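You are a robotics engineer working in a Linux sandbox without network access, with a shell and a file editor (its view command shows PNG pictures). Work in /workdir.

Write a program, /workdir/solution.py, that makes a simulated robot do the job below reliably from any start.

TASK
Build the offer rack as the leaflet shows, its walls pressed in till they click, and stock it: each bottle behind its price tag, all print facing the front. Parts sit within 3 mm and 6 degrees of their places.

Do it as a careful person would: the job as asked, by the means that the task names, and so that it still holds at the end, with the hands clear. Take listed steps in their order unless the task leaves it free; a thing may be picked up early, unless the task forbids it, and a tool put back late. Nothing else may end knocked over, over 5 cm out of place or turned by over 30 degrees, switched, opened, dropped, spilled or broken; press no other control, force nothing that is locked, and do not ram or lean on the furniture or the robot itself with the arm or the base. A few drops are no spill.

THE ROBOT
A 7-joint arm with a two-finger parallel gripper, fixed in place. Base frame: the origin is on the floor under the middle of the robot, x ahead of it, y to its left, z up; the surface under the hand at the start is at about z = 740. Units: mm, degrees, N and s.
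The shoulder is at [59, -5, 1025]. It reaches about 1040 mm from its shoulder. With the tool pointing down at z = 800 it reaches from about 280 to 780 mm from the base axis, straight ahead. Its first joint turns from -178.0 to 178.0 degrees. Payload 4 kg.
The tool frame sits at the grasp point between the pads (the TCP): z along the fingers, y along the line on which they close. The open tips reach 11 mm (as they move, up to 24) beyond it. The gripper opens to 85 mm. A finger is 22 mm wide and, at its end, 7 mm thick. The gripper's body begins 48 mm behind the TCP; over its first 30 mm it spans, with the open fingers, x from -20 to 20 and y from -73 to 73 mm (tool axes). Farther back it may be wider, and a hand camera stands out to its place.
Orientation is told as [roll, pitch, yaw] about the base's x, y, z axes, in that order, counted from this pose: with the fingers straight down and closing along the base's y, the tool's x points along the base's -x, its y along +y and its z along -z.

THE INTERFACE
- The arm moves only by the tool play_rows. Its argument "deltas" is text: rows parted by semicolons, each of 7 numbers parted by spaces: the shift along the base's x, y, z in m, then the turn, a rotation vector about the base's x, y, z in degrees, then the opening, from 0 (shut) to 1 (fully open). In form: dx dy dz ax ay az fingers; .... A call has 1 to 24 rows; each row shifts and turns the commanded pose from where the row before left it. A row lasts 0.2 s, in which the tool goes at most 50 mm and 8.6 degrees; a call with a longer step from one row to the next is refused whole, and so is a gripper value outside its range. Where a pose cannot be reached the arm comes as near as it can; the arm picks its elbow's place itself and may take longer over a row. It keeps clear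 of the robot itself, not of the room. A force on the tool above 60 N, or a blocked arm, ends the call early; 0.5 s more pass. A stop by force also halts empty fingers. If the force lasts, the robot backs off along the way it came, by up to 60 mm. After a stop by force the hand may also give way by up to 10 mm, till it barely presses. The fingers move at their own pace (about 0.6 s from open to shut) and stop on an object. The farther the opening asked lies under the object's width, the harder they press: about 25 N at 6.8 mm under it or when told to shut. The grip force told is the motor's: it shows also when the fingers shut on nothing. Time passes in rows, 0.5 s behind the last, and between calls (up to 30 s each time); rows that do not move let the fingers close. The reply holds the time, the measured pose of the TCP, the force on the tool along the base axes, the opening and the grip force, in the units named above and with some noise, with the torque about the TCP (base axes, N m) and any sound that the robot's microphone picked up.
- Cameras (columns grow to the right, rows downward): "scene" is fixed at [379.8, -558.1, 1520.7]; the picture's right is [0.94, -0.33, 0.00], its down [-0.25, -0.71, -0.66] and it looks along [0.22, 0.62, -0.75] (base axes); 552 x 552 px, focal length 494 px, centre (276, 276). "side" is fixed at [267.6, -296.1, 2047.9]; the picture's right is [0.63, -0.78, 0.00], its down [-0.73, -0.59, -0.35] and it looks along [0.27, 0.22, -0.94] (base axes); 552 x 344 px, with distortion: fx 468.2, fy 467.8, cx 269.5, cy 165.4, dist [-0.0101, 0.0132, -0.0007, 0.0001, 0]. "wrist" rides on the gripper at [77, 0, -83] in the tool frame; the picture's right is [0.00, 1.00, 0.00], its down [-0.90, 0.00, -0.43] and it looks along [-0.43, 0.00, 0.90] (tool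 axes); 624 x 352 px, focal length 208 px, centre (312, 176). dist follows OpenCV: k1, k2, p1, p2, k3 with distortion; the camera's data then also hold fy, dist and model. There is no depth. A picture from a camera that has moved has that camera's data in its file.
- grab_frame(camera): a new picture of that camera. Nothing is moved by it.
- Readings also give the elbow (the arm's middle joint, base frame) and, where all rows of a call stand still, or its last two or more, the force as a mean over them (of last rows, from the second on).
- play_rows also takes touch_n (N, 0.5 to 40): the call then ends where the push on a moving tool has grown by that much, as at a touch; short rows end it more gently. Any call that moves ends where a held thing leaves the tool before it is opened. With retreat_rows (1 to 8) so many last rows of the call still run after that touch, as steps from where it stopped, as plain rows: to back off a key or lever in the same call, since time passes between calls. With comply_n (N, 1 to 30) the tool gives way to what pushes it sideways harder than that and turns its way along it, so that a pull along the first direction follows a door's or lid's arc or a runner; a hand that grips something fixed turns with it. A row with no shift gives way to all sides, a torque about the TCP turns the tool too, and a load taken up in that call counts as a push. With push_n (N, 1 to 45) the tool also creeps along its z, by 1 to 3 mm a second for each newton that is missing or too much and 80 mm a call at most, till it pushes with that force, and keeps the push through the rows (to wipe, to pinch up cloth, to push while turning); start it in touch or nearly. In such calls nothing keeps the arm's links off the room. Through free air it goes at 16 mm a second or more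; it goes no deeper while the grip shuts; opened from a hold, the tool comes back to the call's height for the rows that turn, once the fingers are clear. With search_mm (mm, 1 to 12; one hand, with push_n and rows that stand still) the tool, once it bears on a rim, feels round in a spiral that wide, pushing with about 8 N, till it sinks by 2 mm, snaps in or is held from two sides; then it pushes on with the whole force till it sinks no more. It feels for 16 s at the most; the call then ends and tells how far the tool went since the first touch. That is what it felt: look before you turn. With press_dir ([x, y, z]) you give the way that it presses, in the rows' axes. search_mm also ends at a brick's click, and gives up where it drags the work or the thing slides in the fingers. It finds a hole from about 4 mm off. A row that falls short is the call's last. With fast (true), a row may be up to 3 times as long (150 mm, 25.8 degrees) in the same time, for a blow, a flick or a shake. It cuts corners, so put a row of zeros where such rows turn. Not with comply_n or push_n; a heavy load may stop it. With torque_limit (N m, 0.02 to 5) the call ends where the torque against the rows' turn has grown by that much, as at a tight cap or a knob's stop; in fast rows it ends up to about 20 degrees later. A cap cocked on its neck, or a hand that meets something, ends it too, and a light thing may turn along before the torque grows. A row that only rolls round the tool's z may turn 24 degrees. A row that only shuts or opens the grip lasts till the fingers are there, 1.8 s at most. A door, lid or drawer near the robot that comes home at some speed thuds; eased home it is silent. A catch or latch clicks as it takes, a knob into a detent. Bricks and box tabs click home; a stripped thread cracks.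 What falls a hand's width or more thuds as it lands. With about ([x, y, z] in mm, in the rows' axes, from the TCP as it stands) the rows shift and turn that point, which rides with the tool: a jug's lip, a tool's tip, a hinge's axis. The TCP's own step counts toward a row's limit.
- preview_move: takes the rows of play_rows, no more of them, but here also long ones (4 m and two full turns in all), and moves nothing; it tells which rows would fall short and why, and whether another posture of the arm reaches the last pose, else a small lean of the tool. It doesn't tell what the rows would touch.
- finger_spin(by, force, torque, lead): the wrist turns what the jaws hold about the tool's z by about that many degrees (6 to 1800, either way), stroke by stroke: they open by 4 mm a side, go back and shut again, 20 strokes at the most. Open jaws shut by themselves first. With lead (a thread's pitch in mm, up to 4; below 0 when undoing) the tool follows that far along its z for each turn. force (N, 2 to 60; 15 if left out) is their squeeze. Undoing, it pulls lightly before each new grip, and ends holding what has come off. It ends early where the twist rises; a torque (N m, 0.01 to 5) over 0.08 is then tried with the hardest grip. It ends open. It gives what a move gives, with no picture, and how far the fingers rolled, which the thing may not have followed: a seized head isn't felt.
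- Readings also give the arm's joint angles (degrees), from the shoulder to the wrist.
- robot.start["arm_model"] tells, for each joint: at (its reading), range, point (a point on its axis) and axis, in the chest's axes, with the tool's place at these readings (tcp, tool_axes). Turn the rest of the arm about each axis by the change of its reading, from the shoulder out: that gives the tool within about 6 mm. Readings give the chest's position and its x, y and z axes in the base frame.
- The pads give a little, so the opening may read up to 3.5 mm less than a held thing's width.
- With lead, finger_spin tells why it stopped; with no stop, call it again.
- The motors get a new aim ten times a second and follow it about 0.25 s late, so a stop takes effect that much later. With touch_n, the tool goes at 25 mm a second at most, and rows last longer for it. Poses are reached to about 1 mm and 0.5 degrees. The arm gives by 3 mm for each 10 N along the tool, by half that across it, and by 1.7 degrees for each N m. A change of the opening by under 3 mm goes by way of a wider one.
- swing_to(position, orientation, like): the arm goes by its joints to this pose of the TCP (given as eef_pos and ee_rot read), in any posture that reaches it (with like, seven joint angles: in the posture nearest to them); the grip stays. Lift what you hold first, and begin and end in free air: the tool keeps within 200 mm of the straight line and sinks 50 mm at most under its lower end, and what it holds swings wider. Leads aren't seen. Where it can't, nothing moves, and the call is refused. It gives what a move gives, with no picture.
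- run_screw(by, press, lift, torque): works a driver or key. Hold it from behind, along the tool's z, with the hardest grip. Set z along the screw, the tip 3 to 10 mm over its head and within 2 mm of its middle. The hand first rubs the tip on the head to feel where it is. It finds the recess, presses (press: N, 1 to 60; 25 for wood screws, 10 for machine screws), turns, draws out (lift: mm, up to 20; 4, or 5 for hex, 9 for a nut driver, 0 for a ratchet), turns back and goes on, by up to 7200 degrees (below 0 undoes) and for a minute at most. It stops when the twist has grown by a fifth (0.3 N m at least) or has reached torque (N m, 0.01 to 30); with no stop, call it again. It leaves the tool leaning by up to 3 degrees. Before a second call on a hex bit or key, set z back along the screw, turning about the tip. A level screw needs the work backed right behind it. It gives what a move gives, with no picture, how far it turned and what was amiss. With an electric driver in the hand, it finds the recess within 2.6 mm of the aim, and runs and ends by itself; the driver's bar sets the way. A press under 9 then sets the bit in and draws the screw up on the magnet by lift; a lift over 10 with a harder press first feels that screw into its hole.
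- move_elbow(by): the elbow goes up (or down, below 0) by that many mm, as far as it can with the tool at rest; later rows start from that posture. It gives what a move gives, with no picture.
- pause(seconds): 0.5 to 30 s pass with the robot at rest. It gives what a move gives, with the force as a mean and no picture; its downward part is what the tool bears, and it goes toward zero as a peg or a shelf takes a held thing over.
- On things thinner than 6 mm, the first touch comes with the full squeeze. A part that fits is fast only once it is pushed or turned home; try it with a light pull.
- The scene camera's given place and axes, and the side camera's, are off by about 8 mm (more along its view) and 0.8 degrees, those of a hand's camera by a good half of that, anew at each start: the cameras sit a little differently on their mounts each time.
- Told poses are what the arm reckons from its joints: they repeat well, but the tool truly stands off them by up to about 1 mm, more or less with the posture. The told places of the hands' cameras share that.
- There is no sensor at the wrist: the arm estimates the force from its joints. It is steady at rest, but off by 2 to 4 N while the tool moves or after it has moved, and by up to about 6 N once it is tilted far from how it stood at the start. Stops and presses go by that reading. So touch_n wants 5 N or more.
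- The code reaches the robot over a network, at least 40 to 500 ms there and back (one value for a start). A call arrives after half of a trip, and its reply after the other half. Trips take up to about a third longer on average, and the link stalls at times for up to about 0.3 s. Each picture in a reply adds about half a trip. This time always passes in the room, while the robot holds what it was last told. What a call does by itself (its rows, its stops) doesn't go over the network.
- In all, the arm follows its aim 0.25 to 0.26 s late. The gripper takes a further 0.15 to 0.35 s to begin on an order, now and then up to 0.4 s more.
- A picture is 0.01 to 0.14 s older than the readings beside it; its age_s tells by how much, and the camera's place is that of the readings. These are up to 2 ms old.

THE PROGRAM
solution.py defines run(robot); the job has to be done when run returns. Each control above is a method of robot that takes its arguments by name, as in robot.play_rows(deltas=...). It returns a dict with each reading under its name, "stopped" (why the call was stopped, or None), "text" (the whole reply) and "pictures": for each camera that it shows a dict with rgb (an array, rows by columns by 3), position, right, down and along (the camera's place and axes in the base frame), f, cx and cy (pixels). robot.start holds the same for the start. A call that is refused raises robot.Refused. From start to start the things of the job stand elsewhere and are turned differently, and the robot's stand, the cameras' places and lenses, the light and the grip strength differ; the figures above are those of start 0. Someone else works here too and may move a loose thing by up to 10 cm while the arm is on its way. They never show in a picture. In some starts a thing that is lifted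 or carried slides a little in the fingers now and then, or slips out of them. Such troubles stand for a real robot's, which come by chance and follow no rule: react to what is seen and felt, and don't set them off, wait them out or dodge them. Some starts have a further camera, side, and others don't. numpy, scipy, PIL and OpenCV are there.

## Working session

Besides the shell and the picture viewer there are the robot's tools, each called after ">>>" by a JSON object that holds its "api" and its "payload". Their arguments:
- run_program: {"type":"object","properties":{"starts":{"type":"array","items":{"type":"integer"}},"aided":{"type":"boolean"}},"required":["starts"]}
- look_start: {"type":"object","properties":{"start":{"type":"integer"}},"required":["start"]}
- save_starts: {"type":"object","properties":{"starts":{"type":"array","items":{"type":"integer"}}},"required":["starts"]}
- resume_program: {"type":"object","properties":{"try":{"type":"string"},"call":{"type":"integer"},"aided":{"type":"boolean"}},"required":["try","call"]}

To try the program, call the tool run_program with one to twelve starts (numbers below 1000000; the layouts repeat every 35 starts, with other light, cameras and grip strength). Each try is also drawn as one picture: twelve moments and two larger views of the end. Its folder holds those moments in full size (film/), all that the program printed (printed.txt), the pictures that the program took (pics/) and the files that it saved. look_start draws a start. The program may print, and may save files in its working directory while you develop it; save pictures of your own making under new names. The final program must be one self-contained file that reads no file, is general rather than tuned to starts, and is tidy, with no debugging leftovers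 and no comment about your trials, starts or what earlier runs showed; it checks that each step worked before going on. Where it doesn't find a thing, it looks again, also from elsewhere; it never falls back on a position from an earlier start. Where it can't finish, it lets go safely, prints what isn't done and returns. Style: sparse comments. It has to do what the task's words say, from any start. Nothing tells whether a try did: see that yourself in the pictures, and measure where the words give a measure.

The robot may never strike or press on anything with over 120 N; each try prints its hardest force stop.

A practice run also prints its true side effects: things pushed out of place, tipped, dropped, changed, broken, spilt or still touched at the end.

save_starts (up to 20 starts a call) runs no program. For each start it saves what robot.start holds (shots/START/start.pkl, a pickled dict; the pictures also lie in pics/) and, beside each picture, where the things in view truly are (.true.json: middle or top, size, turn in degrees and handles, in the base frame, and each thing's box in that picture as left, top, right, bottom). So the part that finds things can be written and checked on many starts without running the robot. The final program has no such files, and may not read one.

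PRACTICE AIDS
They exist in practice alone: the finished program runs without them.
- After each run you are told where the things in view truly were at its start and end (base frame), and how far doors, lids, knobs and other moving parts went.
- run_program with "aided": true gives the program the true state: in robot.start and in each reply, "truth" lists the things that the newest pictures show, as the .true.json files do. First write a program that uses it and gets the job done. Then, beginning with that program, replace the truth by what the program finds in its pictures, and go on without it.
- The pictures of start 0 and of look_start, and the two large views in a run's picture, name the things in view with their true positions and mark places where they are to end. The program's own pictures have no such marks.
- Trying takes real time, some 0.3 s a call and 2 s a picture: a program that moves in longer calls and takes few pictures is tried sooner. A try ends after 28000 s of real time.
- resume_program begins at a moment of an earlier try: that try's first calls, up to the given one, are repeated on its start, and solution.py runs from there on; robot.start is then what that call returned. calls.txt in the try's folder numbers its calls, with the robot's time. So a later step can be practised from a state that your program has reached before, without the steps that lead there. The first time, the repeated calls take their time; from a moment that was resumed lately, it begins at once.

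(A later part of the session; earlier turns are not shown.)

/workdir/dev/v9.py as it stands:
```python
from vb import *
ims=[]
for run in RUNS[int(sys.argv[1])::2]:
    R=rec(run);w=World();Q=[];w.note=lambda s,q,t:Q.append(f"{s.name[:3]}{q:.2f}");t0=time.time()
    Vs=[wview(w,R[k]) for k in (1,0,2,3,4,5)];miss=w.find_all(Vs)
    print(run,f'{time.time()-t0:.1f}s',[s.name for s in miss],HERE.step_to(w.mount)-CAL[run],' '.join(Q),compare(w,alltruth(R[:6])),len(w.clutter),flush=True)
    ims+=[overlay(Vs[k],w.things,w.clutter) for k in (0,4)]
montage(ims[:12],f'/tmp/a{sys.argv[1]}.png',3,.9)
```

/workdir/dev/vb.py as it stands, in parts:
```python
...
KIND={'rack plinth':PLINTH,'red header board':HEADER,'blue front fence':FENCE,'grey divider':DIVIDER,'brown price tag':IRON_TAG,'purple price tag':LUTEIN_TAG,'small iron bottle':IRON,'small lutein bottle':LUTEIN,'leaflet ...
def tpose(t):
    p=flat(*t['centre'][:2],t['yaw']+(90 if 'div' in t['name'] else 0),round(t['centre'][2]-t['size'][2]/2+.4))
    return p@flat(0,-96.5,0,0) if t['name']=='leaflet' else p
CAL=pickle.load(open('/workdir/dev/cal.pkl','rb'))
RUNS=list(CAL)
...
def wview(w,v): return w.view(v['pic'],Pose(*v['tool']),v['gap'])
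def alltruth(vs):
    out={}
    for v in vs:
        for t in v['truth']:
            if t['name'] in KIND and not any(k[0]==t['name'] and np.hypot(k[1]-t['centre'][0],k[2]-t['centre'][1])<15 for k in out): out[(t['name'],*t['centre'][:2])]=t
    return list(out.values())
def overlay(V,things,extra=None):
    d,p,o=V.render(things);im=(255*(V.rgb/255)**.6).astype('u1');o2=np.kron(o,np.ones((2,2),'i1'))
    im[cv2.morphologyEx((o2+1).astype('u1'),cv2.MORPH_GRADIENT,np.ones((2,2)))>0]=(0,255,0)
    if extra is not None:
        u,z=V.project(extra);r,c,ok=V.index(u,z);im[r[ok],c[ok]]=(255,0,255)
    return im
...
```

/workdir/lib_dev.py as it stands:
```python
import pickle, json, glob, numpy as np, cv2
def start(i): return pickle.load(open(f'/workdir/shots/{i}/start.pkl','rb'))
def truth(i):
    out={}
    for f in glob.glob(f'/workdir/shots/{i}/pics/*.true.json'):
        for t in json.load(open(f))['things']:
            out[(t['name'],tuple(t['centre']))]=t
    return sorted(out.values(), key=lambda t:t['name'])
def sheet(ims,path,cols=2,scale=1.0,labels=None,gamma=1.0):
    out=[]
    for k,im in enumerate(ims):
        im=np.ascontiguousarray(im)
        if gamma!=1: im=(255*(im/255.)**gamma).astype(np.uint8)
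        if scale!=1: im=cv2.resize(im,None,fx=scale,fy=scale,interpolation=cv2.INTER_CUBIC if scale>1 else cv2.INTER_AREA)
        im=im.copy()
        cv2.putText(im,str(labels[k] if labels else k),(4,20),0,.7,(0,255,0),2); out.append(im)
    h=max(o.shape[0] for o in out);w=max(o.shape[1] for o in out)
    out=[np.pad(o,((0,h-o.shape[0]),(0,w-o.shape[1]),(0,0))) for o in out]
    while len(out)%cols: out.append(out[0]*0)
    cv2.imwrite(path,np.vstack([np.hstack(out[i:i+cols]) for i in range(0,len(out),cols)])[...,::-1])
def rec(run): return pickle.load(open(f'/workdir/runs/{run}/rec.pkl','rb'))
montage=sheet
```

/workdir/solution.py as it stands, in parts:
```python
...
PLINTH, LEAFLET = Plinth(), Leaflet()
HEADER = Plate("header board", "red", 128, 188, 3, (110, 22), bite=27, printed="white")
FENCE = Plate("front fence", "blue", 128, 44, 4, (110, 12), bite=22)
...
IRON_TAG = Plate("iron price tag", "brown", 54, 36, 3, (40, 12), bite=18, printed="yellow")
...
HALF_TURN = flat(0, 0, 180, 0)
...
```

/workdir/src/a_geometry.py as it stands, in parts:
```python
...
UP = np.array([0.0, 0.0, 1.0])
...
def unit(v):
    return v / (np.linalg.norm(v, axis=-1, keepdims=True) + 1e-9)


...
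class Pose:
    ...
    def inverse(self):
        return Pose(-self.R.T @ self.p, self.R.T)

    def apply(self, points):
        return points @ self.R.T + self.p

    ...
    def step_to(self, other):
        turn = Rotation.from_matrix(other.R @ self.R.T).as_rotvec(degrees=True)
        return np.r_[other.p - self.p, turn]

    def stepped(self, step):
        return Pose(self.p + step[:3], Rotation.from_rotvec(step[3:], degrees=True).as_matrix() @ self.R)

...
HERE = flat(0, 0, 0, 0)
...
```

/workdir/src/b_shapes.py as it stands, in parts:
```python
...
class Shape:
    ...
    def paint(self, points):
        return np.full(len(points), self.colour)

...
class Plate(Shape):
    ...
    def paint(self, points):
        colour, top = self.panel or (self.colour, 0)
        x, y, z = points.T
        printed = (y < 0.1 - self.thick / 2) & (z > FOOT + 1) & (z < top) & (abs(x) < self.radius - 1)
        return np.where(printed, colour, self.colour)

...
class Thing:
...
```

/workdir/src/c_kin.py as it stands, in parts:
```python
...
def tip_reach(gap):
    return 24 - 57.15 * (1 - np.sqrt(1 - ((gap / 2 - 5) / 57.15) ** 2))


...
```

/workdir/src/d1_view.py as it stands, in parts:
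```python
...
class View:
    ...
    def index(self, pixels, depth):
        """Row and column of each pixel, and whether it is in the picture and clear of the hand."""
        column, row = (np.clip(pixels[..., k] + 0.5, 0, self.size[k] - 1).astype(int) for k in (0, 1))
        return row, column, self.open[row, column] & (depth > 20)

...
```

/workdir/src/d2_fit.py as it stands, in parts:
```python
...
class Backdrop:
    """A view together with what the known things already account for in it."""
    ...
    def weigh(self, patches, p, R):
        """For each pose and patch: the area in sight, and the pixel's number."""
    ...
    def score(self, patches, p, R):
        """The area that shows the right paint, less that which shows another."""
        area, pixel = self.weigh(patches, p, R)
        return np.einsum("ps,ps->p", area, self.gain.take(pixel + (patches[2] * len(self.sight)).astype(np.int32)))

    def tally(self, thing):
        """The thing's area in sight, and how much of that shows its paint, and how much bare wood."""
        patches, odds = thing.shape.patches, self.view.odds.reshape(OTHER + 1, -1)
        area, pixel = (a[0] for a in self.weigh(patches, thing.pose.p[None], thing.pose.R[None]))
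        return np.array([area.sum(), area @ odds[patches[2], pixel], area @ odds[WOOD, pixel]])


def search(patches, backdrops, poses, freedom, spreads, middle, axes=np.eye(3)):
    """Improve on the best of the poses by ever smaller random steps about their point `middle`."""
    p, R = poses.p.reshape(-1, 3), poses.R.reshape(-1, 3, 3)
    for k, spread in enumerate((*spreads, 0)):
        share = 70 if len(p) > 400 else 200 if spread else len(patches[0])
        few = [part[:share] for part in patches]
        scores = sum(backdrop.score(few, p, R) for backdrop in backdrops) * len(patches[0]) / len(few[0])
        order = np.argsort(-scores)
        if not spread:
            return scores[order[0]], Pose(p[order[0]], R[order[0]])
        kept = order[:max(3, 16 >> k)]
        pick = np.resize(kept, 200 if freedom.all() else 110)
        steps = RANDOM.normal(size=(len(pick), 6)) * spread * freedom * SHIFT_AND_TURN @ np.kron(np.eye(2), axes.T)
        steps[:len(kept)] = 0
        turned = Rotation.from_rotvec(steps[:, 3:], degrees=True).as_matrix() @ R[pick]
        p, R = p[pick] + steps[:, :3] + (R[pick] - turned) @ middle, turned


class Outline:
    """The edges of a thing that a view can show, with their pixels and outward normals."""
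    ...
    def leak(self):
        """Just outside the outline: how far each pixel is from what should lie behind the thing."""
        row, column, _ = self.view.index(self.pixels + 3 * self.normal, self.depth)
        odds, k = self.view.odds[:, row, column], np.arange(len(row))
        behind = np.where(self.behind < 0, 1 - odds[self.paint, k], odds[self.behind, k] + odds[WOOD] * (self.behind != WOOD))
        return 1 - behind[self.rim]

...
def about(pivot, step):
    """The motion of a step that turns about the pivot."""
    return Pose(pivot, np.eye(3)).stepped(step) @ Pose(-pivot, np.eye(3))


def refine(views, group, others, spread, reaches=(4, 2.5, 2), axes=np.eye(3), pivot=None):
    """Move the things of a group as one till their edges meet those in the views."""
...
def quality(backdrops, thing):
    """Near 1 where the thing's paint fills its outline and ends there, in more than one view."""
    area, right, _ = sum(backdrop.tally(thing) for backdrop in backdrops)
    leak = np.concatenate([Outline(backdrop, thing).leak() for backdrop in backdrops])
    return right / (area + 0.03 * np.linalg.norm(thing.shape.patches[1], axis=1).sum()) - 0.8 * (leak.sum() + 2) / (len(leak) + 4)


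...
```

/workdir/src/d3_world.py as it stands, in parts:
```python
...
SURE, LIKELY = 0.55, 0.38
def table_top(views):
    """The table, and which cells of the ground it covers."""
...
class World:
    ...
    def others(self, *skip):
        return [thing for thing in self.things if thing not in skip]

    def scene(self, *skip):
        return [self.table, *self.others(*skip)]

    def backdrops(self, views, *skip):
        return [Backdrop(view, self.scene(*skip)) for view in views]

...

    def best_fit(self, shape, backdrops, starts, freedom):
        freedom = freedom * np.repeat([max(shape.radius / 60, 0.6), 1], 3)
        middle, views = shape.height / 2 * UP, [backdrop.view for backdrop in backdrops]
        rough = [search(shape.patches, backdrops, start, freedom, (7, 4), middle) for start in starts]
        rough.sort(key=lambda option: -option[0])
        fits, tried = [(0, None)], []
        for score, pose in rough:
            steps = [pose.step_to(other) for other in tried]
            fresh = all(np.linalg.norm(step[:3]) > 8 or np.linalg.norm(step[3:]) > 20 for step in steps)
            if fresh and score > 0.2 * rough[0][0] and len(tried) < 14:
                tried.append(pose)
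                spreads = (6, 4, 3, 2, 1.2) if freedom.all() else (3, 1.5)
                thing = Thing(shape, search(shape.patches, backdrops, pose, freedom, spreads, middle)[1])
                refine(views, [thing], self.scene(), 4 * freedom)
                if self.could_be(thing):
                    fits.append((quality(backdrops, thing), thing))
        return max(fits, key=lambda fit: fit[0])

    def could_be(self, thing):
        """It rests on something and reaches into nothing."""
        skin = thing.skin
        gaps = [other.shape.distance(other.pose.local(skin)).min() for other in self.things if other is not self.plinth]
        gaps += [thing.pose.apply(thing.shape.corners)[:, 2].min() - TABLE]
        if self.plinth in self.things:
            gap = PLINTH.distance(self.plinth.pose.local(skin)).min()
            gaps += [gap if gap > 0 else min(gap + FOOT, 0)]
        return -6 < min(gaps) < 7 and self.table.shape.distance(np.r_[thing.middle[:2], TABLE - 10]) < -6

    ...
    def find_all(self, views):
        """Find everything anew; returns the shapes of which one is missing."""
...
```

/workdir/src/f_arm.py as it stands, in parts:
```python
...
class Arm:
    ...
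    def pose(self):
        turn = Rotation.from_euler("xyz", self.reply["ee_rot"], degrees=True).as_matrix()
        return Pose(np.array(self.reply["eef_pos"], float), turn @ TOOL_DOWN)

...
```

```bash
cd /workdir && python3 - <<'E'
p='src/d3_world.py';s=open(p).read()
a=s.index("    def best_fit(");b=s.index("    def could_be(")
s=s[:a]+'''    def best_fit(self, shape, backdrops, starts, freedom):
        middle, views = shape.height / 2 * UP, [backdrop.view for backdrop in backdrops]
        freedom = freedom * np.repeat([max(shape.radius / 60, 0.6), 1], 3)
        rough = [search(shape.patches, backdrops, start, freedom, (7, 4), middle) for start in starts]
        rough = [Thing(shape, pose) for score, pose in rough if score > 0]
        rough.sort(key=lambda thing: -quality(backdrops, thing))
        fits, tried = [(0, None)], []
        for thing in rough:
            steps = [thing.pose.step_to(other) for other in tried]
            if len(tried) < 10 and all(np.linalg.norm(step[:3]) > 8 or np.linalg.norm(step[3:]) > 20 for step in steps):
                tried.append(thing.pose)
                spreads = (6, 4, 3, 2, 1.2) if freedom.all() else (3, 1.5)
                thing.pose = search(shape.patches, backdrops, thing.pose, freedom, spreads, middle)[1]
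                refine(views, [thing], self.scene(), 4 * freedom)
                if self.could_be(thing):
                    fits.append((quality(backdrops, thing), thing))
        return max(fits, key=lambda fit: fit[0])

'''+s[b:]
open(p,'w').write(s)
E
cd dev; export OMP_NUM_THREADS=1; (python3 v9.py 0 > /tmp/o0 2>&1 & python3 v9.py 1 > /tmp/o1 2>&1; wait); cat /tmp/o0 /tmp/o1
```

```text
010_start101 12.3s [] [ 0.18 -0.19  0.06 -0.   -0.03 -0.  ] lea0.83 pli0.84 lea0.28 hea0.72 lut0.74 lut0.73 iro0.68 iro0.68 fro0.50 div0.81 div0.74 div0.73 lut0.73 iro0.76 [] 14359
010_start103 18.4s [] [-3.79 -0.79  2.33  0.52  0.01  0.24] lea0.81 pli0.90 lea0.61 hea0.70 lut0.57 lut0.56 iro0.51 iro0.43 fro0.54 div0.61 div0.53 div0.53 lut0.61 iro0.52 ['rack plinth e6 yaw-0 tilt0/0', 'brown price tag e6 yaw0 tilt0/0', 'small iron bottle e8 yaw97 tilt0/0', 'small iron bottle e11 yaw116 tilt0/0', 'purple price tag e5 yaw-1 tilt0/0', 'small lutein bottle e126 yaw120 tilt1/0', 'small lutein bottle e7 yaw25 tilt1/0', 'grey divider e5 yaw-1 tilt0/0', 'grey divider e7 yaw-3 tilt0/0', 'grey divider e3 yaw-8 tilt0/0', 'red header board e237 yaw37 tilt0/0'] 16976
010_start105 9.6s [] [-0.31 -0.01 -0.16  0.    0.03 -0.03] lea0.72 pli0.90 lea0.22 hea0.69 lut0.68 lut0.67 iro0.73 iro0.68 fro0.72 div0.80 div0.77 div0.68 lut0.70 iro0.51 [] 7442
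010_start107 10.4s [] [ 0.4   0.47  0.48  0.06 -0.02 -0.01] lea0.77 pli0.86 lea0.65 hea0.68 lut0.70 lut0.68 iro0.70 iro0.64 fro0.39 div0.68 div0.66 div0.80 lut0.61 iro0.55 [] 11489
010_start109 11.5s [] [-0.22 -0.57 -0.05 -0.06  0.03 -0.01] lea0.77 pli0.80 lea0.73 hea0.72 lut0.76 lut0.71 iro0.70 iro0.65 fro0.82 div0.76 div0.75 div0.77 lut0.70 iro0.74 ['small iron bottle e2 yaw-39 tilt0/0', 'small lutein bottle e2 yaw-61 tilt0/0'] 11748
010_start111 12.5s [] [ 0.71  1.15  0.4   0.15 -0.06 -0.  ] lea0.80 pli0.75 lea0.58 hea0.80 lut0.76 lut0.65 iro0.71 iro0.69 fro0.54 div0.71 div0.67 div0.75 lut0.75 iro0.63 ['small lutein bottle e1 yaw-33 tilt0/0', 'red header board e370 yaw-15 tilt0/0'] 16871
009_start0 11.2s [] [-1.07 -0.31  0.11 -0.05  0.11  0.03] lea0.75 pli0.93 lea0.00 hea0.71 lut0.64 lut0.66 iro0.69 iro0.66 fro0.67 div0.82 div0.78 div0.71 lut0.70 iro0.49 ['red header board e427 yaw-10 tilt0/0'] 9676
009_start24 11.4s [] [ 0.75  0.76 -0.    0.08 -0.1  -0.04] lea0.68 pli0.84 lea0.68 hea0.69 lut0.73 lut0.72 iro0.69 iro0.67 fro0.79 div0.72 div0.73 div0.84 lut0.67 iro0.68 [] 10848
010_start102 11.2s [] [-0.46  0.52  0.49  0.07  0.05 -0.02] lea0.83 pli0.94 lea0.66 hea0.68 lut0.73 lut0.73 iro0.72 iro0.69 fro0.66 div0.77 div0.81 div0.76 lut0.71 iro0.63 ['small iron bottle e1 yaw12 tilt0/0', 'small lutein bottle e2 yaw60 tilt0/0'] 11406
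010_start104 11.3s [] [-0.39  0.11  0.49 -0.01  0.06 -0.04] lea0.82 pli0.73 lea0.69 hea0.67 lut0.77 lut0.74 iro0.71 iro0.69 fro0.80 div0.78 div0.77 div0.81 lut0.82 iro0.69 [] 13523
010_start106 10.0s [] [ 0.23 -0.38 -0.17 -0.01 -0.02  0.05] lea0.78 pli0.85 lea0.70 hea0.62 lut0.75 lut0.66 iro0.68 iro0.66 fro0.78 div0.84 div0.83 div0.80 lut0.70 iro0.64 ['brown price tag e537 yaw-150 tilt100/0', 'purple price tag e1 yaw-180 tilt0/0'] 14220
010_start108 10.9s [] [-0.6   0.02  0.32 -0.    0.07 -0.02] lea0.72 pli0.82 lea0.70 hea0.70 lut0.68 lut0.70 iro0.71 iro0.65 fro0.85 div0.78 div0.77 div0.82 lut0.72 iro0.66 ['small iron bottle e1 yaw63 tilt0/0', 'small lutein bottle e1 yaw30 tilt0/0'] 15174
010_start110 11.1s [] [-0.04 -0.08  0.84  0.09 -0.03 -0.01] lea0.87 pli0.92 lea0.00 hea0.80 lut0.73 lut0.60 iro0.69 iro0.65 fro0.58 div0.73 div0.73 div0.70 lut0.79 iro0.57 ['small iron bottle e2 yaw135 tilt0/0'] 9814
010_start112 11.7s ['front fence'] [-0.13 -1.35  0.32 -0.1  -0.03  0.  ] lea0.86 pli0.91 lea0.58 hea0.64 lut0.76 lut0.71 iro0.67 iro0.65 fro0.33 div0.85 div0.82 div0.80 lut0.69 iro0.59 ['small lutein bottle e2 yaw-95 tilt0/0', 'blue front fence NONE', 'red header board e291 yaw16 tilt0/0'] 15547
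009_start19 10.9s [] [-0.59  0.19  0.16  0.06  0.05  0.02] lea0.65 pli0.87 lea0.18 hea0.79 lut0.74 lut0.71 iro0.68 iro0.66 fro0.69 div0.82 div0.81 div0.78 lut0.78 iro0.61 [] 13881
```

```bash
cd /workdir && rm -f /tmp/a.png && cat > dev/p2.py <<'E'
from vb import *
ims=[]
for run,shape in (('010_start111',HEADER),('010_start106',IRON_TAG),('010_start112',FENCE)):
    R=rec(run);w=World()
    Vs=[wview(w,R[k]) for k in (1,0,2,3,4,5)];miss=w.find_all(Vs)
    T=[t for t in alltruth(R[:6]) if KIND[t['name']] is shape][0];tp=Thing(shape,tpose(T))
    f=[t for t in w.things if t.shape is shape]
    B=w.backdrops(Vs,*f)
    for t in f+[tp]:
        print(run,t.pose.p,t.pose.lean,quality(B,t),[b.tally(t).round().tolist() for b in B],[(len(l:=Outline(b,t).leak()),round(l.sum())) for b in B])
    t=(f+[tp])[0]
    ks=np.argsort([-b.tally(t)[0] for b in B])[:3]
    ims+=[overlay(Vs[k],w.things) for k in ks]
montage(ims,'/tmp/a.png',3,1)
E
cd dev && python3 p2.py
```

```text
010_start111 [935.25 302.61 740.  ] 1.4787793334710982e-06 0.7110747754494636 [[0.0, 0.0, 0.0], [0.0, 0.0, 0.0], [715.0, 516.0, 0.0], [2663.0, 2523.0, 1.0], [61.0, 0.0, 0.0], [5414.0, 5181.0, 15.0]] [(0, 0), (0, 0), (10, 0), (28, 3), (0, 0), (18, 0)]
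010_start111 [664. 478. 740.] 0.0 0.6838632524062183 [[20440.0, 15716.0, 0.0], [11456.0, 9397.0, 2.0], [0.0, 0.0, 0.0], [5284.0, 4415.0, 0.0], [7068.0, 4845.0, 50.0], [8025.0, 5423.0, 396.0]] [(139, 22), (41, 1), (0, 0), (85, 3), (165, 10), (128, 0)]
010_start106 [648.1  535.7  749.58] 79.58329051579918 0.694918174751542 [[665.0, 646.0, 0.0], [662.0, 645.0, 0.0], [0.0, 0.0, 0.0], [781.0, 603.0, 123.0], [1105.0, 889.0, 86.0], [589.0, 538.0, 48.0]] [(20, 2), (18, 1), (0, 0), (35, 6), (34, 8), (4, 2)]
010_start106 [345. 112. 740.] 0.0 0.5273324227611597 [[510.0, 111.0, 305.0], [1155.0, 668.0, 88.0], [0.0, 0.0, 0.0], [0.0, 0.0, 0.0], [1439.0, 997.0, 71.0], [0.0, 0.0, 0.0]] [(49, 1), (68, 0), (0, 0), (0, 0), (57, 1), (0, 0)]
010_start112 [679. 626. 740.] 0.0 0.30969057187461135 [[4882.0, 1939.0, 16.0], [0.0, 0.0, 0.0], [0.0, 0.0, 0.0], [454.0, 150.0, 70.0], [4617.0, 3606.0, 39.0], [2635.0, 1374.0, 33.0]] [(89, 46), (0, 0), (0, 0), (15, 3), (88, 8), (66, 18)]
```

View /tmp/a.png

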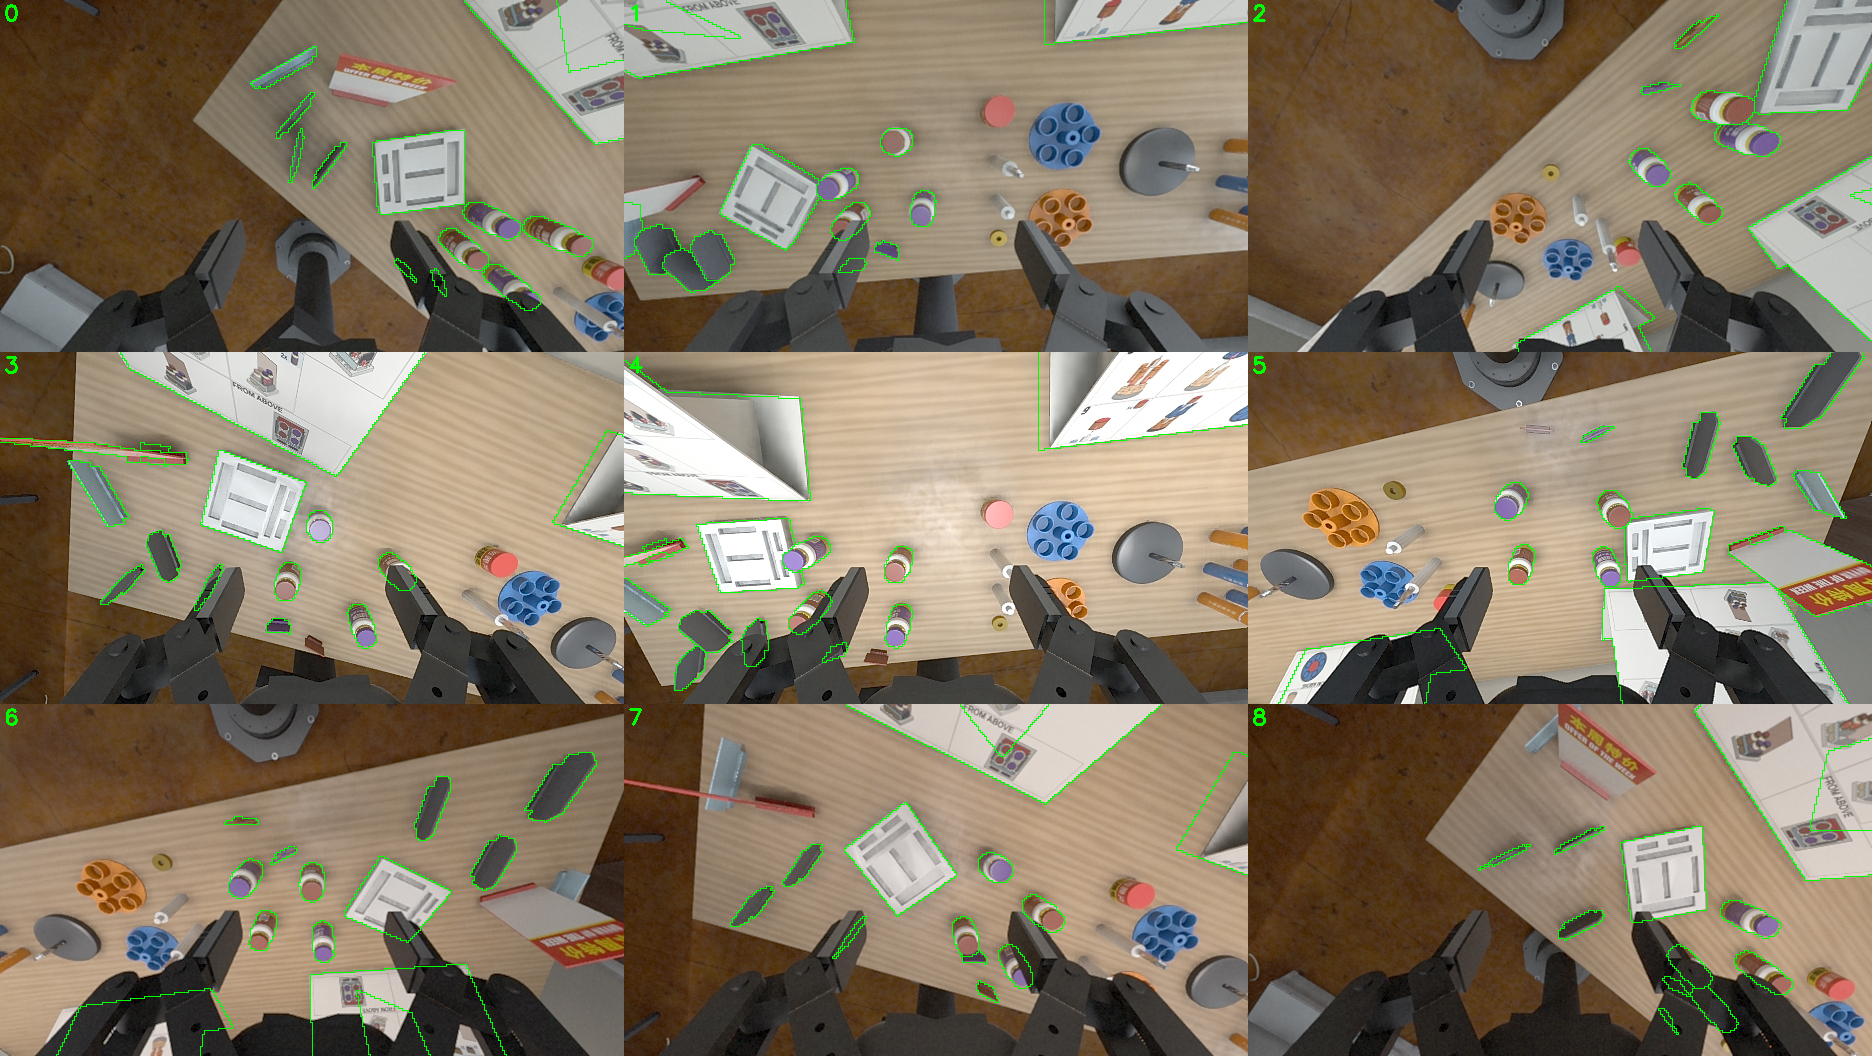

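```bash
cd /workdir && python3 - <<'E'
p='src/d2_fit.py';s=open(p).read()
old=s[s.index("    def tally(self, thing):"):s.index("def search(")]
new='''    def tally(self, thing):
        """The thing's area in sight against another paint, and how much of that shows its own, and bare wood."""
        patches, view = thing.shape.patches, self.view
        area, pixel = (a[0] for a in self.weigh(patches, thing.pose.p[None], thing.pose.R[None]))
        row, column = np.divmod(pixel, view.size[0])
        area = area * (self.paint[row // 2, column // 2] != patches[2])
        return np.array([area.sum(), area @ view.odds[patches[2], row, column], area @ view.odds[WOOD, row, column]])


'''
s=s.replace(old,new);open(p,'w').write(s)
E
cd dev; export OMP_NUM_THREADS=1; (python3 v9.py 0 > /tmp/o0 2>&1 & python3 v9.py 1 > /tmp/o1 2>&1; wait); cat /tmp/o0 /tmp/o1 | sed 's/\[[-0-9. ]*\]//'
```

```text
010_start101 12.1s  [ 0.18 -0.19  0.06 -0.   -0.03 -0.  ] lea0.83 pli0.84 lea0.28 hea0.71 lut0.74 lut0.73 iro0.68 iro0.68 fro0.50 div0.81 div0.74 div0.73 lut0.73 iro0.76 [] 14359
010_start103 14.4s  [-3.79 -0.79  2.33  0.52  0.01  0.24] lea0.81 pli0.90 lea0.61 hea0.62 lut0.57 lut0.45 iro0.54 iro0.46 fro0.56 div0.62 div0.61 div0.56 lut0.61 iro0.55 ['rack plinth e6 yaw-0 tilt0/0', 'brown price tag e462 yaw0 tilt101/0', 'small iron bottle e8 yaw87 tilt0/0', 'small iron bottle e11 yaw156 tilt0/0', 'purple price tag e6 yaw-0 tilt0/0', 'small lutein bottle e8 yaw-158 tilt0/0', 'small lutein bottle e7 yaw25 tilt1/0', 'grey divider e5 yaw-1 tilt0/0', 'grey divider e7 yaw-3 tilt0/0', 'grey divider e6 yaw1 tilt0/0'] 13703
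010_start105 11.1s  [-0.32 -0.01 -0.16  0.    0.03 -0.02] lea0.72 pli0.90 lea0.00 hea0.68 lut0.67 lut0.65 iro0.73 iro0.69 fro0.72 div0.80 div0.77 div0.67 lut0.70 iro0.52 [] 7443
010_start107 11.2s  [ 0.41  0.47  0.48  0.06 -0.02 -0.01] lea0.77 pli0.87 lea0.66 hea0.68 lut0.70 lut0.69 iro0.70 iro0.64 fro0.39 div0.68 div0.66 div0.79 lut0.60 iro0.55 [] 11609
010_start109 11.1s  [-0.22 -0.57 -0.05 -0.06  0.03 -0.01] lea0.78 pli0.80 lea0.72 hea0.72 lut0.76 lut0.71 iro0.69 iro0.66 fro0.82 div0.76 div0.75 div0.77 lut0.70 iro0.74 ['small lutein bottle e2 yaw-129 tilt0/0'] 11748
010_start111 10.7s  [ 0.71  1.15  0.4   0.15 -0.06 -0.  ] lea0.80 pli0.76 lea0.56 hea0.67 lut0.76 lut0.65 iro0.71 iro0.69 fro0.75 div0.71 div0.67 div0.74 lut0.75 iro0.63 ['small lutein bottle e1 yaw-104 tilt0/0'] 12681
009_start0 10.8s  [-1.09 -0.31  0.14 -0.03  0.11  0.02] lea0.75 pli0.93 lea0.00 hea0.65 lut0.66 lut0.64 iro0.70 iro0.66 fro0.67 div0.82 div0.78 div0.70 lut0.70 iro0.50 [] 7238
009_start24 10.9s  [ 0.75  0.77 -0.    0.08 -0.1  -0.04] lea0.70 pli0.82 lea0.65 hea0.68 lut0.73 lut0.72 iro0.70 iro0.66 fro0.79 div0.72 div0.73 div0.84 lut0.67 iro0.68 [] 10760
010_start102 11.4s  [-0.46  0.52  0.49  0.07  0.05 -0.02] lea0.83 pli0.94 lea0.66 hea0.68 lut0.73 lut0.73 iro0.72 iro0.69 fro0.66 div0.77 div0.81 div0.76 lut0.71 iro0.63 ['small iron bottle e1 yaw12 tilt0/0', 'small lutein bottle e2 yaw60 tilt0/0'] 11406
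010_start104 11.4s  [-0.39  0.11  0.49 -0.01  0.06 -0.04] lea0.82 pli0.73 lea0.69 hea0.67 lut0.77 lut0.74 iro0.71 iro0.69 fro0.80 div0.78 div0.77 div0.80 lut0.82 iro0.69 [] 13523
010_start106 11.2s  [ 0.23 -0.38 -0.17 -0.01 -0.02  0.05] lea0.78 pli0.85 lea0.70 hea0.62 lut0.75 lut0.66 iro0.68 iro0.66 fro0.78 div0.84 div0.83 div0.80 lut0.70 iro0.52 ['purple price tag e1 yaw-180 tilt0/0'] 14191
010_start108 11.1s  [-0.6   0.02  0.32 -0.    0.07 -0.02] lea0.72 pli0.82 lea0.70 hea0.67 lut0.68 lut0.70 iro0.71 iro0.66 fro0.85 div0.78 div0.77 div0.81 lut0.72 iro0.66 ['small iron bottle e1 yaw34 tilt0/0', 'small lutein bottle e1 yaw38 tilt0/0'] 12096
010_start110 10.6s  [-0.04 -0.08  0.84  0.09 -0.03 -0.01] lea0.87 pli0.92 lea0.00 hea0.80 lut0.73 lut0.60 iro0.68 iro0.66 fro0.58 div0.73 div0.73 div0.70 lut0.79 iro0.56 ['small iron bottle e2 yaw-43 tilt0/0'] 9814
010_start112 10.9s  [-0.13 -1.35  0.32 -0.1  -0.03  0.  ] lea0.85 pli0.91 lea0.55 hea0.59 lut0.76 lut0.70 iro0.68 iro0.65 fro0.75 div0.85 div0.83 div0.81 lut0.69 iro0.60 ['small lutein bottle e2 yaw56 tilt0/0'] 11976
009_start19 10.2s  [-0.59  0.18  0.16  0.06  0.05  0.02] lea0.69 pli0.88 lea0.21 hea0.79 lut0.74 lut0.72 iro0.68 iro0.66 fro0.69 div0.82 div0.81 div0.78 lut0.78 iro0.60 [] 13881
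```

```bash
cd /workdir && cat >> src/d3_world.py <<'E'

    # ------------------------------------------------------------ keeping track

    def track_rack(self, views):
        """Follow the rack through a small shift; False if it is not there."""
        plinth = self.plinth
        rack = [plinth] + [thing for thing in self.seated if thing.shape.clicks]
        before = plinth.pose
        refine(views, rack, self.scene(*rack), 3 * LEVEL, (6, 3.5, 2, 2))
        for thing in self.seated:
            if thing not in rack:
                thing.pose = plinth.pose @ before.inverse() @ thing.pose
        self.sure = quality(self.backdrops(views, plinth), plinth)
        return self.sure > LIKELY

    def track(self, views, thing):
        """Follow a loose thing through a small shift; False if it is not there."""
        shape, backdrops = thing.shape, self.backdrops(views, thing)
        fits = []
        for way in (HERE, HALF_TURN)[:2 if isinstance(shape, Plate) and shape.panel else 1]:
            spreads = (3, 2, 2, 1.2) if thing.upright else (3, 3, 2, 2, 1.5, 1)
            _, pose = search(shape.patches, backdrops, thing.pose @ way, thing.freedom, spreads, shape.height / 2 * UP)
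            trial = Thing(shape, pose)
            refine(views, [trial], self.scene(thing), 3 * thing.freedom)
            fits.append((quality(backdrops, trial), trial.pose))
        sure, pose = max(fits, key=lambda fit: fit[0])
        self.sure = [fit[0] for fit in fits]
        if sure > LIKELY:
            thing.pose = pose
        return sure > LIKELY

    def vanished(self, views, *skip):
        """The things in whose place the views show bare table."""
        gone = []
        for thing in self.others(*skip):
            area, _, wood = sum(backdrop.tally(thing) for backdrop in self.backdrops(views, thing))
            if wood > 0.6 * area + 0.08 * np.linalg.norm(thing.shape.patches[1], axis=1).sum() and not self.track(views, thing):
                gone.append(thing)
        return gone

    def hold_seen(self, view, part, hold):
        """How the part sits in the fingers: it may have slid between the pads and swung about them."""
        shape, tool = part.shape, view.tool
        backdrops = self.backdrops([view], part)
        expected = tool @ hold.inverse()
        pads = tool.apply((tip_reach(shape.width) - 10) * UP)
        starts = [about(pads, np.r_[-drop * UP, swing * tool.R[:, 1]]) @ expected
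                  for drop, swing in product(range(0, 25, 3), range(-12, 13, 2))]
        scores = backdrops[0].score(shape.patches, *(np.array(a) for a in zip(*((pose.p, pose.R) for pose in starts))))
        axes = np.c_[unit(np.cross(tool.R[:, 1], UP)), tool.R[:, 1], UP]
        fits = []
        for start, spread in ((expected, (0.7, 0.5, 0.7, 0.4, 0.5, 0.4)), (starts[scores.argmax()], (1, 0.5, 4, 0.4, 3, 0.4))):
            trial = Thing(shape, start)
            refine([view], [trial], self.scene(part), np.array(spread), axes=axes, pivot=pads)
            fits.append((quality(backdrops, trial), trial.pose))
        self.sure = fits
        return fits[0][1].inverse() @ tool
E
cat > dev/v10.py <<'E'
from vb import *
# replay: for each close view pair, track the target from a perturbed truth
def world(R,run):
    w=World();V=wview(w,R[1]);w.mount=HERE.stepped(CAL[run]);Vs=[wview(w,R[k]) for k in range(6)]
    w.table,w.top=table_top(Vs);return w
def load(w,vs):
    w.things=[Thing(KIND[t['name']],tpose(t)) for t in alltruth(vs) if t['tilt']<3]
    w.plinth=next((t for t in w.things if t.shape is PLINTH),None)
NAMES={s.name:s for s in KIND.values()}
if __name__=='__main__':
  ims=[]
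  for run in RUNS[int(sys.argv[1])::2]:
    R=rec(run);w=world(R,run)
    for k,v in enumerate(R):
        if not v['part']: continue
        shape=NAMES[v['part']];hold=Pose(*v['hold']);V=wview(w,v);exp=V.tool@hold.inverse();mid=exp.apply(shape.height/2*UP)
        c=[t for t in v['truth'] if KIND.get(t['name']) is shape];t=min(c,key=lambda t:np.linalg.norm(t['centre']-mid))
        v2=dict(v,truth=[x for x in v['truth'] if x is not t]);load(w,[v2]);part=Thing(shape,exp);w.things.append(part)
        w.hold_seen(V,part,hold);(q0,p0),(q1,p1)=w.sure
        d=lambda p:(p.apply(shape.height/2*UP)-mid)@exp.R
        dt=(t['centre']-mid)@exp.R
        if np.linalg.norm(dt)>2.5 or t['tilt']>1 or q1>q0+.03 or q0<.4:
            print(run[-3:],k,shape.name[:5],'true',dt.round(1),t['tilt'],f'| {q0:.2f}',d(p0).round(1),f'| {q1:.2f}',d(p1).round(1),round(p1.lean,1))
            part.pose=p1;ims.append(overlay(V,[part])[:,180:440])
  montage(ims[:21],f'/tmp/a{sys.argv[1]}.png',7,1)
E
cd dev; export OMP_NUM_THREADS=1; (python3 v10.py 0 > /tmp/o0 2>&1 & python3 v10.py 1 > /tmp/o1 2>&1; wait); cat /tmp/o0 /tmp/o1
```

```text
101 19 front true [ 0.6  0.7 -0.4] 0 | 0.42 [ 0.5  0.4 -0.1] | 0.45 [  1.7   0.1 -17.8] 8.4
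101 25 divid true [-1.2  0.2 -0.8] 0 | 0.41 [-0.6  0.3 -0.1] | 0.45 [ -0.4   0.4 -11.8] 1.3
101 43 iron  true [-0.4  0.2  0. ] 0 | 0.29 [-0.1  0.1  0. ] | 0.33 [ -2.5  -0.1 -16.3] 12.1
101 61 iron  true [ 0.  -0.5  0.7] 0 | 0.26 [ 0.5 -0.1  0.1] | 0.32 [ 0.7 -0.8  0.5] 1.3
103 13 heade true [ 0.3  0.2 -0.1] 0 | 0.54 [ 0.3 -0.4 -0.1] | 0.57 [  0.2  -0.  -15.4] 0.5
103 19 front true [-1.1 -0.5  0.2] 0 | 0.38 [-0.  -0.6 -0.1] | 0.35 [ -0.1  -0.8 -11.2] 6.9
103 25 divid true [-0.1  0.3  0.4] 0 | 0.37 [ 0.1  0.8 -0.3] | 0.41 [ -1.7   0.6 -16.4] 6.3
103 31 divid true [ 0.5  0.5 -0.5] 0 | 0.32 [ 0.1  0.8 -0.3] | 0.45 [ -2.1   0.5 -17. ] 9.7
103 37 divid true [ 1.3  0.2 -0.8] 0 | 0.39 [ 0.5 -0.6 -0. ] | 0.47 [  2.7  -0.4 -11.7] 11.1
103 43 iron  true [0.5 0.1 0.3] 0 | 0.30 [ 0.  -0.4  0. ] | 0.34 [ 2.5 -0.4 -4.6] 12.0
103 49 lutei true [-0.1  0.3  0.9] 0 | -0.12 [ 0.1 -0.4 -0. ] | 0.08 [ -1.4  -0.1 -22.3] 8.1
103 61 iron  true [0.3 0.3 0.8] 0 | 0.25 [ 0.1 -0.3 -0. ] | 0.22 [-0.2 -0.7  0.2] 0.8
105 13 heade true [-0.3 -0.4 -0.6] 0 | 0.54 [-0.  -0.7 -0. ] | 0.58 [ 0.1 -0.6 -9.4] 0.6
107 19 front true [ 0.7  0.8 -2.7] 4 | 0.15 [ 0.   0.3 -0.1] | 0.13 [ 1.6  0.3 -1.2] 10.8
107 25 divid true [ 1.4 -0.8 -0.3] 0 | 0.37 [ 0.4  1.  -0.1] | 0.39 [  3.4   0.5 -19.7] 11.8
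107 31 divid true [ 0.8 -0.3  0.2] 0 | 0.34 [0.4 1.  0. ] | 0.40 [ 2.3  1.  -7.3] 10.9
109 13 heade true [ 0.4  0.5 -0.4] 0 | 0.14 [ 1.  -0.3 -0.2] | 0.14 [ -0.   -0.3 -11.1] 0.2
109 37 divid true [ 1.4 -0.   0.2] 0 | 0.30 [ 0.8 -0.6  0.1] | 0.45 [  2.6  -0.5 -12.2] 11.4
109 43 iron  true [-0.3  0.3 -0.1] 0 | 0.47 [ 0.5 -0.3 -0.1] | 0.53 [ 1.5 -0.2 -4.5] 10.0
109 49 lutei true [-1.   1.3 -1.2] 0 | 0.17 [-0.2  0.1 -0.1] | 0.20 [ 0.6  0.2 -4.6] 2.1
109 60 iron  true [-0.3  0.7  0.6] 0 | 0.33 [ 0.7 -0.4 -0.6] | 0.30 [ 0.6  0.2 -1.3] 0.4
109 66 lutei true [0.3 0.6 0.4] 0 | 0.13 [0.3 0.1 0. ] | 0.13 [ 0.3  0.3 -0. ] 0.4
109 71 lutei true [ 0.   1.2 -0.9] 0 | 0.23 [ 0.3  0.1 -0. ] | 0.32 [ 0.9  0.6 -3.8] 0.9
111 37 divid true [ 0.5 -0.1 -0.3] 0 | 0.42 [0.8 0.4 0.1] | 0.47 [ 1.8  0.7 -8.5] 6.8
111 43 iron  true [ 1.3 -0.3 -0.2] 0 | 0.35 [ 0.7 -0.4  0.3] | 0.37 [ 2.3 -0.3 -5.5] 11.2
111 49 lutei true [ 0.6 -0.8 -0.2] 0 | 0.44 [ 0.6 -0.2  0. ] | 0.47 [ 1.9 -0.  -5.3] 10.6
111 55 iron  true [-0.1  0.5  0. ] 0 | 0.45 [-0.5 -0.2 -0.3] | 0.48 [-0.5  0.1 -1.4] 0.2
111 67 lutei true [-0.8 -0.9 -1. ] 0 | 0.30 [-0.9 -0.4 -0.2] | 0.36 [-0.9 -1.7  0.4] 2.7
111 73 lutei true [ 0.7 -0.7  0.8] 0 | 0.37 [ 0.1 -0.3 -0. ] | 0.39 [ 0.3 -0.6  0.1] 0.8
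rt0 19 front true [-0.1  0.7  0.4] 0 | 0.39 [-0.2  0.5 -0.2] | 0.30 [  0.5  -0.4 -22.9] 9.6
rt0 25 divid true [-1.5  0.5  0.5] 0 | 0.33 [-0.4 -0.6  0.1] | 0.36 [-3.  -0.6 -6.5] 12.2
rt0 31 divid true [-1.  -0.3  0.2] 0 | 0.39 [-0.5 -0.9  0.2] | 0.39 [ -2.3  -0.6 -17.1] 9.7
rt0 37 divid true [ 0.4 -0.3  0.9] 0 | 0.37 [1.1 0.9 0.1] | 0.41 [ 2.6  0.8 -7.2] 11.2
rt0 43 iron  true [-0.3  1.1  1.3] 0 | -0.04 [-0.3  0.1  0.2] | -0.13 [-1.5 -0.  -0.1] 7.7
rt0 49 lutei true [-0.8  1.1 -0.1] 0 | 0.17 [-0.6  0.4 -0.3] | 0.18 [ 1.   0.4 -6.8] 2.9
t24 25 divid true [1.  0.1 0.9] 0 | 0.42 [0.9 0.7 0. ] | 0.45 [ 1.8  0.8 -4. ] 9.2
t24 31 divid true [0.3 0.4 0.9] 0 | 0.38 [0.6 0.8 0.2] | 0.34 [ 1.9  0.9 -3.8] 9.4
t24 37 divid true [ 0.2 -0.4 -0.5] 0 | 0.47 [ 0.1 -1.1 -0.2] | 0.54 [ 3.5 -1.2 -7. ] 11.9
t24 47 divid true [0.  0.1 0. ] 0 | 0.46 [ 0.1 -0.8 -0.1] | 0.54 [ 3.5 -0.9 -6.7] 12.3
t24 57 divid true [-0.1  0.  -0.5] 0 | 0.46 [ 0.1 -0.9 -0.1] | 0.53 [ 3.3 -0.9 -7. ] 11.6
t24 67 divid true [ 0.3 -0.7 -0.2] 0 | 0.47 [ 0.4 -0.7 -0. ] | 0.54 [ 3.4 -0.8 -7.2] 12.1
t24 77 divid true [-1.  -0.3 -1. ] 0 | 0.48 [ 0.8 -0.7  0.1] | 0.54 [ 3.1 -0.7 -8.6] 11.4
102 25 divid true [ 0.4 -0.1 -0.7] 0 | 0.37 [-0.1  0.1 -0.4] | 0.41 [ -2.3   0.3 -11.9] 10.2
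102 31 divid true [ 0.4 -0.  -0.1] 0 | 0.38 [ 0.1 -0.4 -0.4] | 0.41 [  2.4  -0.7 -12.3] 10.3
102 37 divid true [-0.8  0.1 -0.1] 0 | 0.46 [-0.1 -0.4 -0.5] | 0.52 [  2.4  -0.7 -15.2] 10.6
102 43 iron  true [-0.1  0.2 -0.4] 0 | -0.00 [ 0.1 -0.2  0.1] | -0.08 [ 2.  -0.2 -9.6] 10.2
102 49 lutei true [ 0.4  0.8 -0.6] 0 | -0.20 [ 0.3 -0.1  0.1] | -0.30 [ 1.7 -0.2 -6. ] 6.7
102 55 iron  true [-0.2  0.6 -1.1] 1 | 0.37 [ 0.1 -0.6 -0.3] | 0.37 [ 0.  -0.8 -0.6] 1.2
102 61 iron  true [ 0.2 -0.3 -1.2] 0 | 0.16 [ 0.8 -0.2 -0. ] | 0.15 [ 0.8 -0.6 -2.9] 1.3
102 67 lutei true [-0.3  0.3 -0.4] 0 | 0.22 [ 0.1 -0.8 -0.3] | 0.23 [ 0.1 -1.1 -0.1] 1.4
104 13 heade true [-1.2 -0.2 -8. ] 1 | 0.33 [-1.2 -0.2 -0.2] | 0.41 [-12.6  -0.3 -18.7] 8.7
104 14 heade true [-4.6  0.2  0.5] 5 | 0.31 [-0.   0.5 -0. ] | 0.48 [-11.7   0.4 -21.8] 7.9
104 36 divid true [ 0.2  0.  -1. ] 0 | 0.38 [ 0.2  0.7 -0.2] | 0.44 [  2.7   0.5 -11.9] 10.7
104 42 divid true [ 0.2 -0.1  0.5] 0 | 0.33 [ 0.3  0.7 -0.1] | 0.39 [ 1.2  0.5 -5.6] 6.0
104 48 divid true [  2.1   0.3 -10.9] 3 | 0.32 [ 0.2  0.6 -0.3] | 0.45 [  2.8   0.7 -17.7] 11.0
104 54 iron  true [ 0.7 -0.3  0.6] 0 | 0.16 [0.5 0.3 0.2] | 0.17 [ 2.2  0.2 -4.3] 11.0
104 60 lutei true [-0.6 -0.7 -0.6] 0 | -0.23 [ 0.3 -0.3  0.1] | -0.21 [ 1.2 -0.3 -3.8] 4.6
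106 28 front true [-0.  -0.  -0.7] 0 | 0.34 [-0.3 -0.2 -0.1] | 0.32 [-1.4 -0.2 -3.4] 8.4
106 43 divid true [  7.2   1.  -14.9] 6 | 0.34 [ 0.   0.3 -0.1] | 0.35 [  3.4   1.2 -18.7] 11.9
106 44 divid true [-1.  -0.3 -3.9] 4 | 0.51 [-0.5 -0.7 -0.6] | 0.58 [  4.5  -0.5 -13.5] 8.0
106 54 divid true [ 1.  -0.1 -0.5] 0 | 0.40 [ 0.3  0.9 -0.1] | 0.44 [  2.5   0.9 -11.9] 10.5
106 60 divid true [ 0.2 -0.8 -3.2] 0 | 0.46 [ 0.5 -1.1 -0.6] | 0.52 [-1.6 -1.2 -7. ] 7.4
108 28 front true [  0.4  -0.  -11.7] 1 | 0.34 [-0.1 -0.2 -0.1] | 0.44 [  0.5  -0.4 -21.1] 9.7
108 43 divid true [-1.6  0.7  0.2] 0 | 0.39 [ 0.6  0.3 -0.3] | 0.36 [  2.4   0.5 -11.7] 10.4
108 49 divid true [ 0.4 -0.2 -0.3] 0 | 0.39 [ 0.2  0.3 -0.1] | 0.41 [ 2.5  0.4 -9.8] 9.3
108 55 divid true [ 1.1  0.  -3.1] 3 | 0.24 [-0.  -0.  -0.1] | 0.29 [ -2.8   0.1 -12.4] 11.6
108 61 iron  true [-1.3 -0.7 -0.6] 0 | -0.27 [-0.2  0.1  0.1] | -0.23 [-0.9  0.2  1.2] 4.2
108 67 lutei true [ 0.5 -0.2 -0.3] 0 | -0.16 [ 0.   0.5 -0. ] | -0.21 [ -1.4   0.  -22.2] 11.1
108 91 lutei true [-1.  -0.3 -0.9] 0 | 0.40 [0.2 0.2 0.2] | 0.39 [0.3 0.  0.3] 0.3
110 19 front true [-1.  -1.1  0. ] 0 | 0.39 [-0.2 -0.2 -0.1] | 0.47 [ -0.4  -0.1 -20.4] 3.6
110 25 divid true [-0.7 -0.8 -0.9] 0 | 0.42 [-0.7 -0.3 -0.1] | 0.49 [-3.  -0.2 -8.7] 11.4
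110 31 divid true [ 1.1 -0.5  0.2] 0 | 0.39 [-0.3 -0.4 -0.3] | 0.44 [-2.6 -0.3 -8.9] 10.5
110 37 divid true [-1.2 -0.7 -0.3] 0 | 0.42 [-1.  -0.4  0. ] | 0.47 [-2.9 -0.3 -9.3] 11.5
110 43 iron  true [-1.2 -1.   0.5] 0 | 0.40 [-0.1 -0.4 -0.2] | 0.48 [ 2.  -0.2 -8.4] 9.7
110 49 lutei true [-3.  -1.1  0.4] 0 | 0.27 [-0.1 -0.2 -0.1] | 0.28 [ -2.    0.6 -19.9] 9.5
110 61 iron  true [-1.1 -1.3 -0.6] 0 | 0.31 [-0.2 -0.3 -0. ] | 0.27 [-0.3 -0.8 -6.2] 0.5
110 67 lutei true [-0.1  0.6  0. ] 1 | 0.39 [-0.5 -0.2  0.8] | 0.39 [-0.5 -0.5  1.1] 0.5
110 73 lutei true [ -1.5  -0.3 -11.3] 1 | -0.00 [-0.1 -0.1  0. ] | 0.32 [  0.8  -1.4 -11.2] 1.5
112 13 heade true [-1.1  0.4  0.1] 0 | 0.26 [ 0.3  0.4 -0.1] | 0.23 [-15.6   0.4   1.8] 11.2
112 19 front true [ 0.2 -0.3 -0.6] 0 | 0.10 [ 0.  -0.8 -0.1] | 0.19 [-1.7 -1.  -7.4] 8.4
112 31 divid true [ 0.8  0.5 -0.5] 0 | 0.34 [ 0.6 -0.3  0. ] | 0.36 [  3.5  -0.3 -11.4] 11.5
112 37 divid true [ 0.6  0.3 -1.3] 0 | 0.42 [ 0.6 -0.1 -0.2] | 0.47 [  2.   -0.2 -11.7] 8.6
112 43 iron  true [-0.3  0.   0.3] 0 | -0.07 [0.2 0.2 0. ] | -0.04 [ 1.8  0.1 -9.6] 8.8
112 49 lutei true [-0.1  0.5 -1.1] 0 | 0.40 [0.3 0.7 0.1] | 0.44 [  1.7   1.1 -23.1] 7.7
112 55 iron  true [-0.6  0.   0.1] 0 | 0.23 [ 0.2  0.7 -0.3] | 0.11 [ 0.  -6.2 -2.3] 10.0
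112 61 iron  true [-0.5 -0.   0.2] 0 | 0.18 [ 0.4 -0.7 -0.1] | 0.21 [ 0.1 -0.8 -0.7] 1.4
112 67 lutei true [-0.2  0.7  0.3] 0 | 0.18 [-0.3  0.1  0.1] | 0.18 [-0.3  0.2  0.1] 0.2
112 72 lutei true [-0.6  0.3 -0.1] 0 | 0.26 [ 0.7 -0.4 -0.5] | 0.22 [ 0.7 -0.4 -0.8] 1.0
t19 15 heade true [-0.1 -0.4  0.4] 0 | 0.38 [-0.1 -0.9  0.1] | 0.44 [-14.5  -1.  -15.2] 10.4
t19 21 front true [ 0.8  0.1 -5.6] 0 | 0.32 [ 0.1 -0.4 -0.3] | 0.44 [ 2.2 -0.6 -7.9] 10.7
```

```bash
cd /workdir && rm -f /tmp/a.png && cat > dev/p2.py <<'E'
from v10 import *
ims=[];L=[]
for run,ks in (('010_start104',(13,14,42,48)),('010_start106',(43,44,54)),('010_start108',(28,55,61)),('010_start110',(19,49,67,73))):
    R=rec(run);w=world(R,run)
    for k in ks:
        v=R[k];shape=NAMES[v['part']];hold=Pose(*v['hold']);V=wview(w,v);part=Thing(shape,V.tool@hold.inverse())
        im=(255*(V.rgb/255)**.6).astype('u1');o=Outline(Backdrop(V,[]),part)
        im=cv2.resize(im[0:300,252:372],None,fx=2,fy=2,interpolation=cv2.INTER_CUBIC)
        for p in o.pixels: cv2.circle(im,(int((p[0]-252+.5)*2),int((p[1]+.5)*2)),0,(0,255,0),-1)
        ims.append(im);L.append(f'{run[-3:]} {k}')
montage(ims,'/tmp/a.png',7,1,labels=L)
E
cd dev && python3 p2.py
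```

```text
(no output)
```

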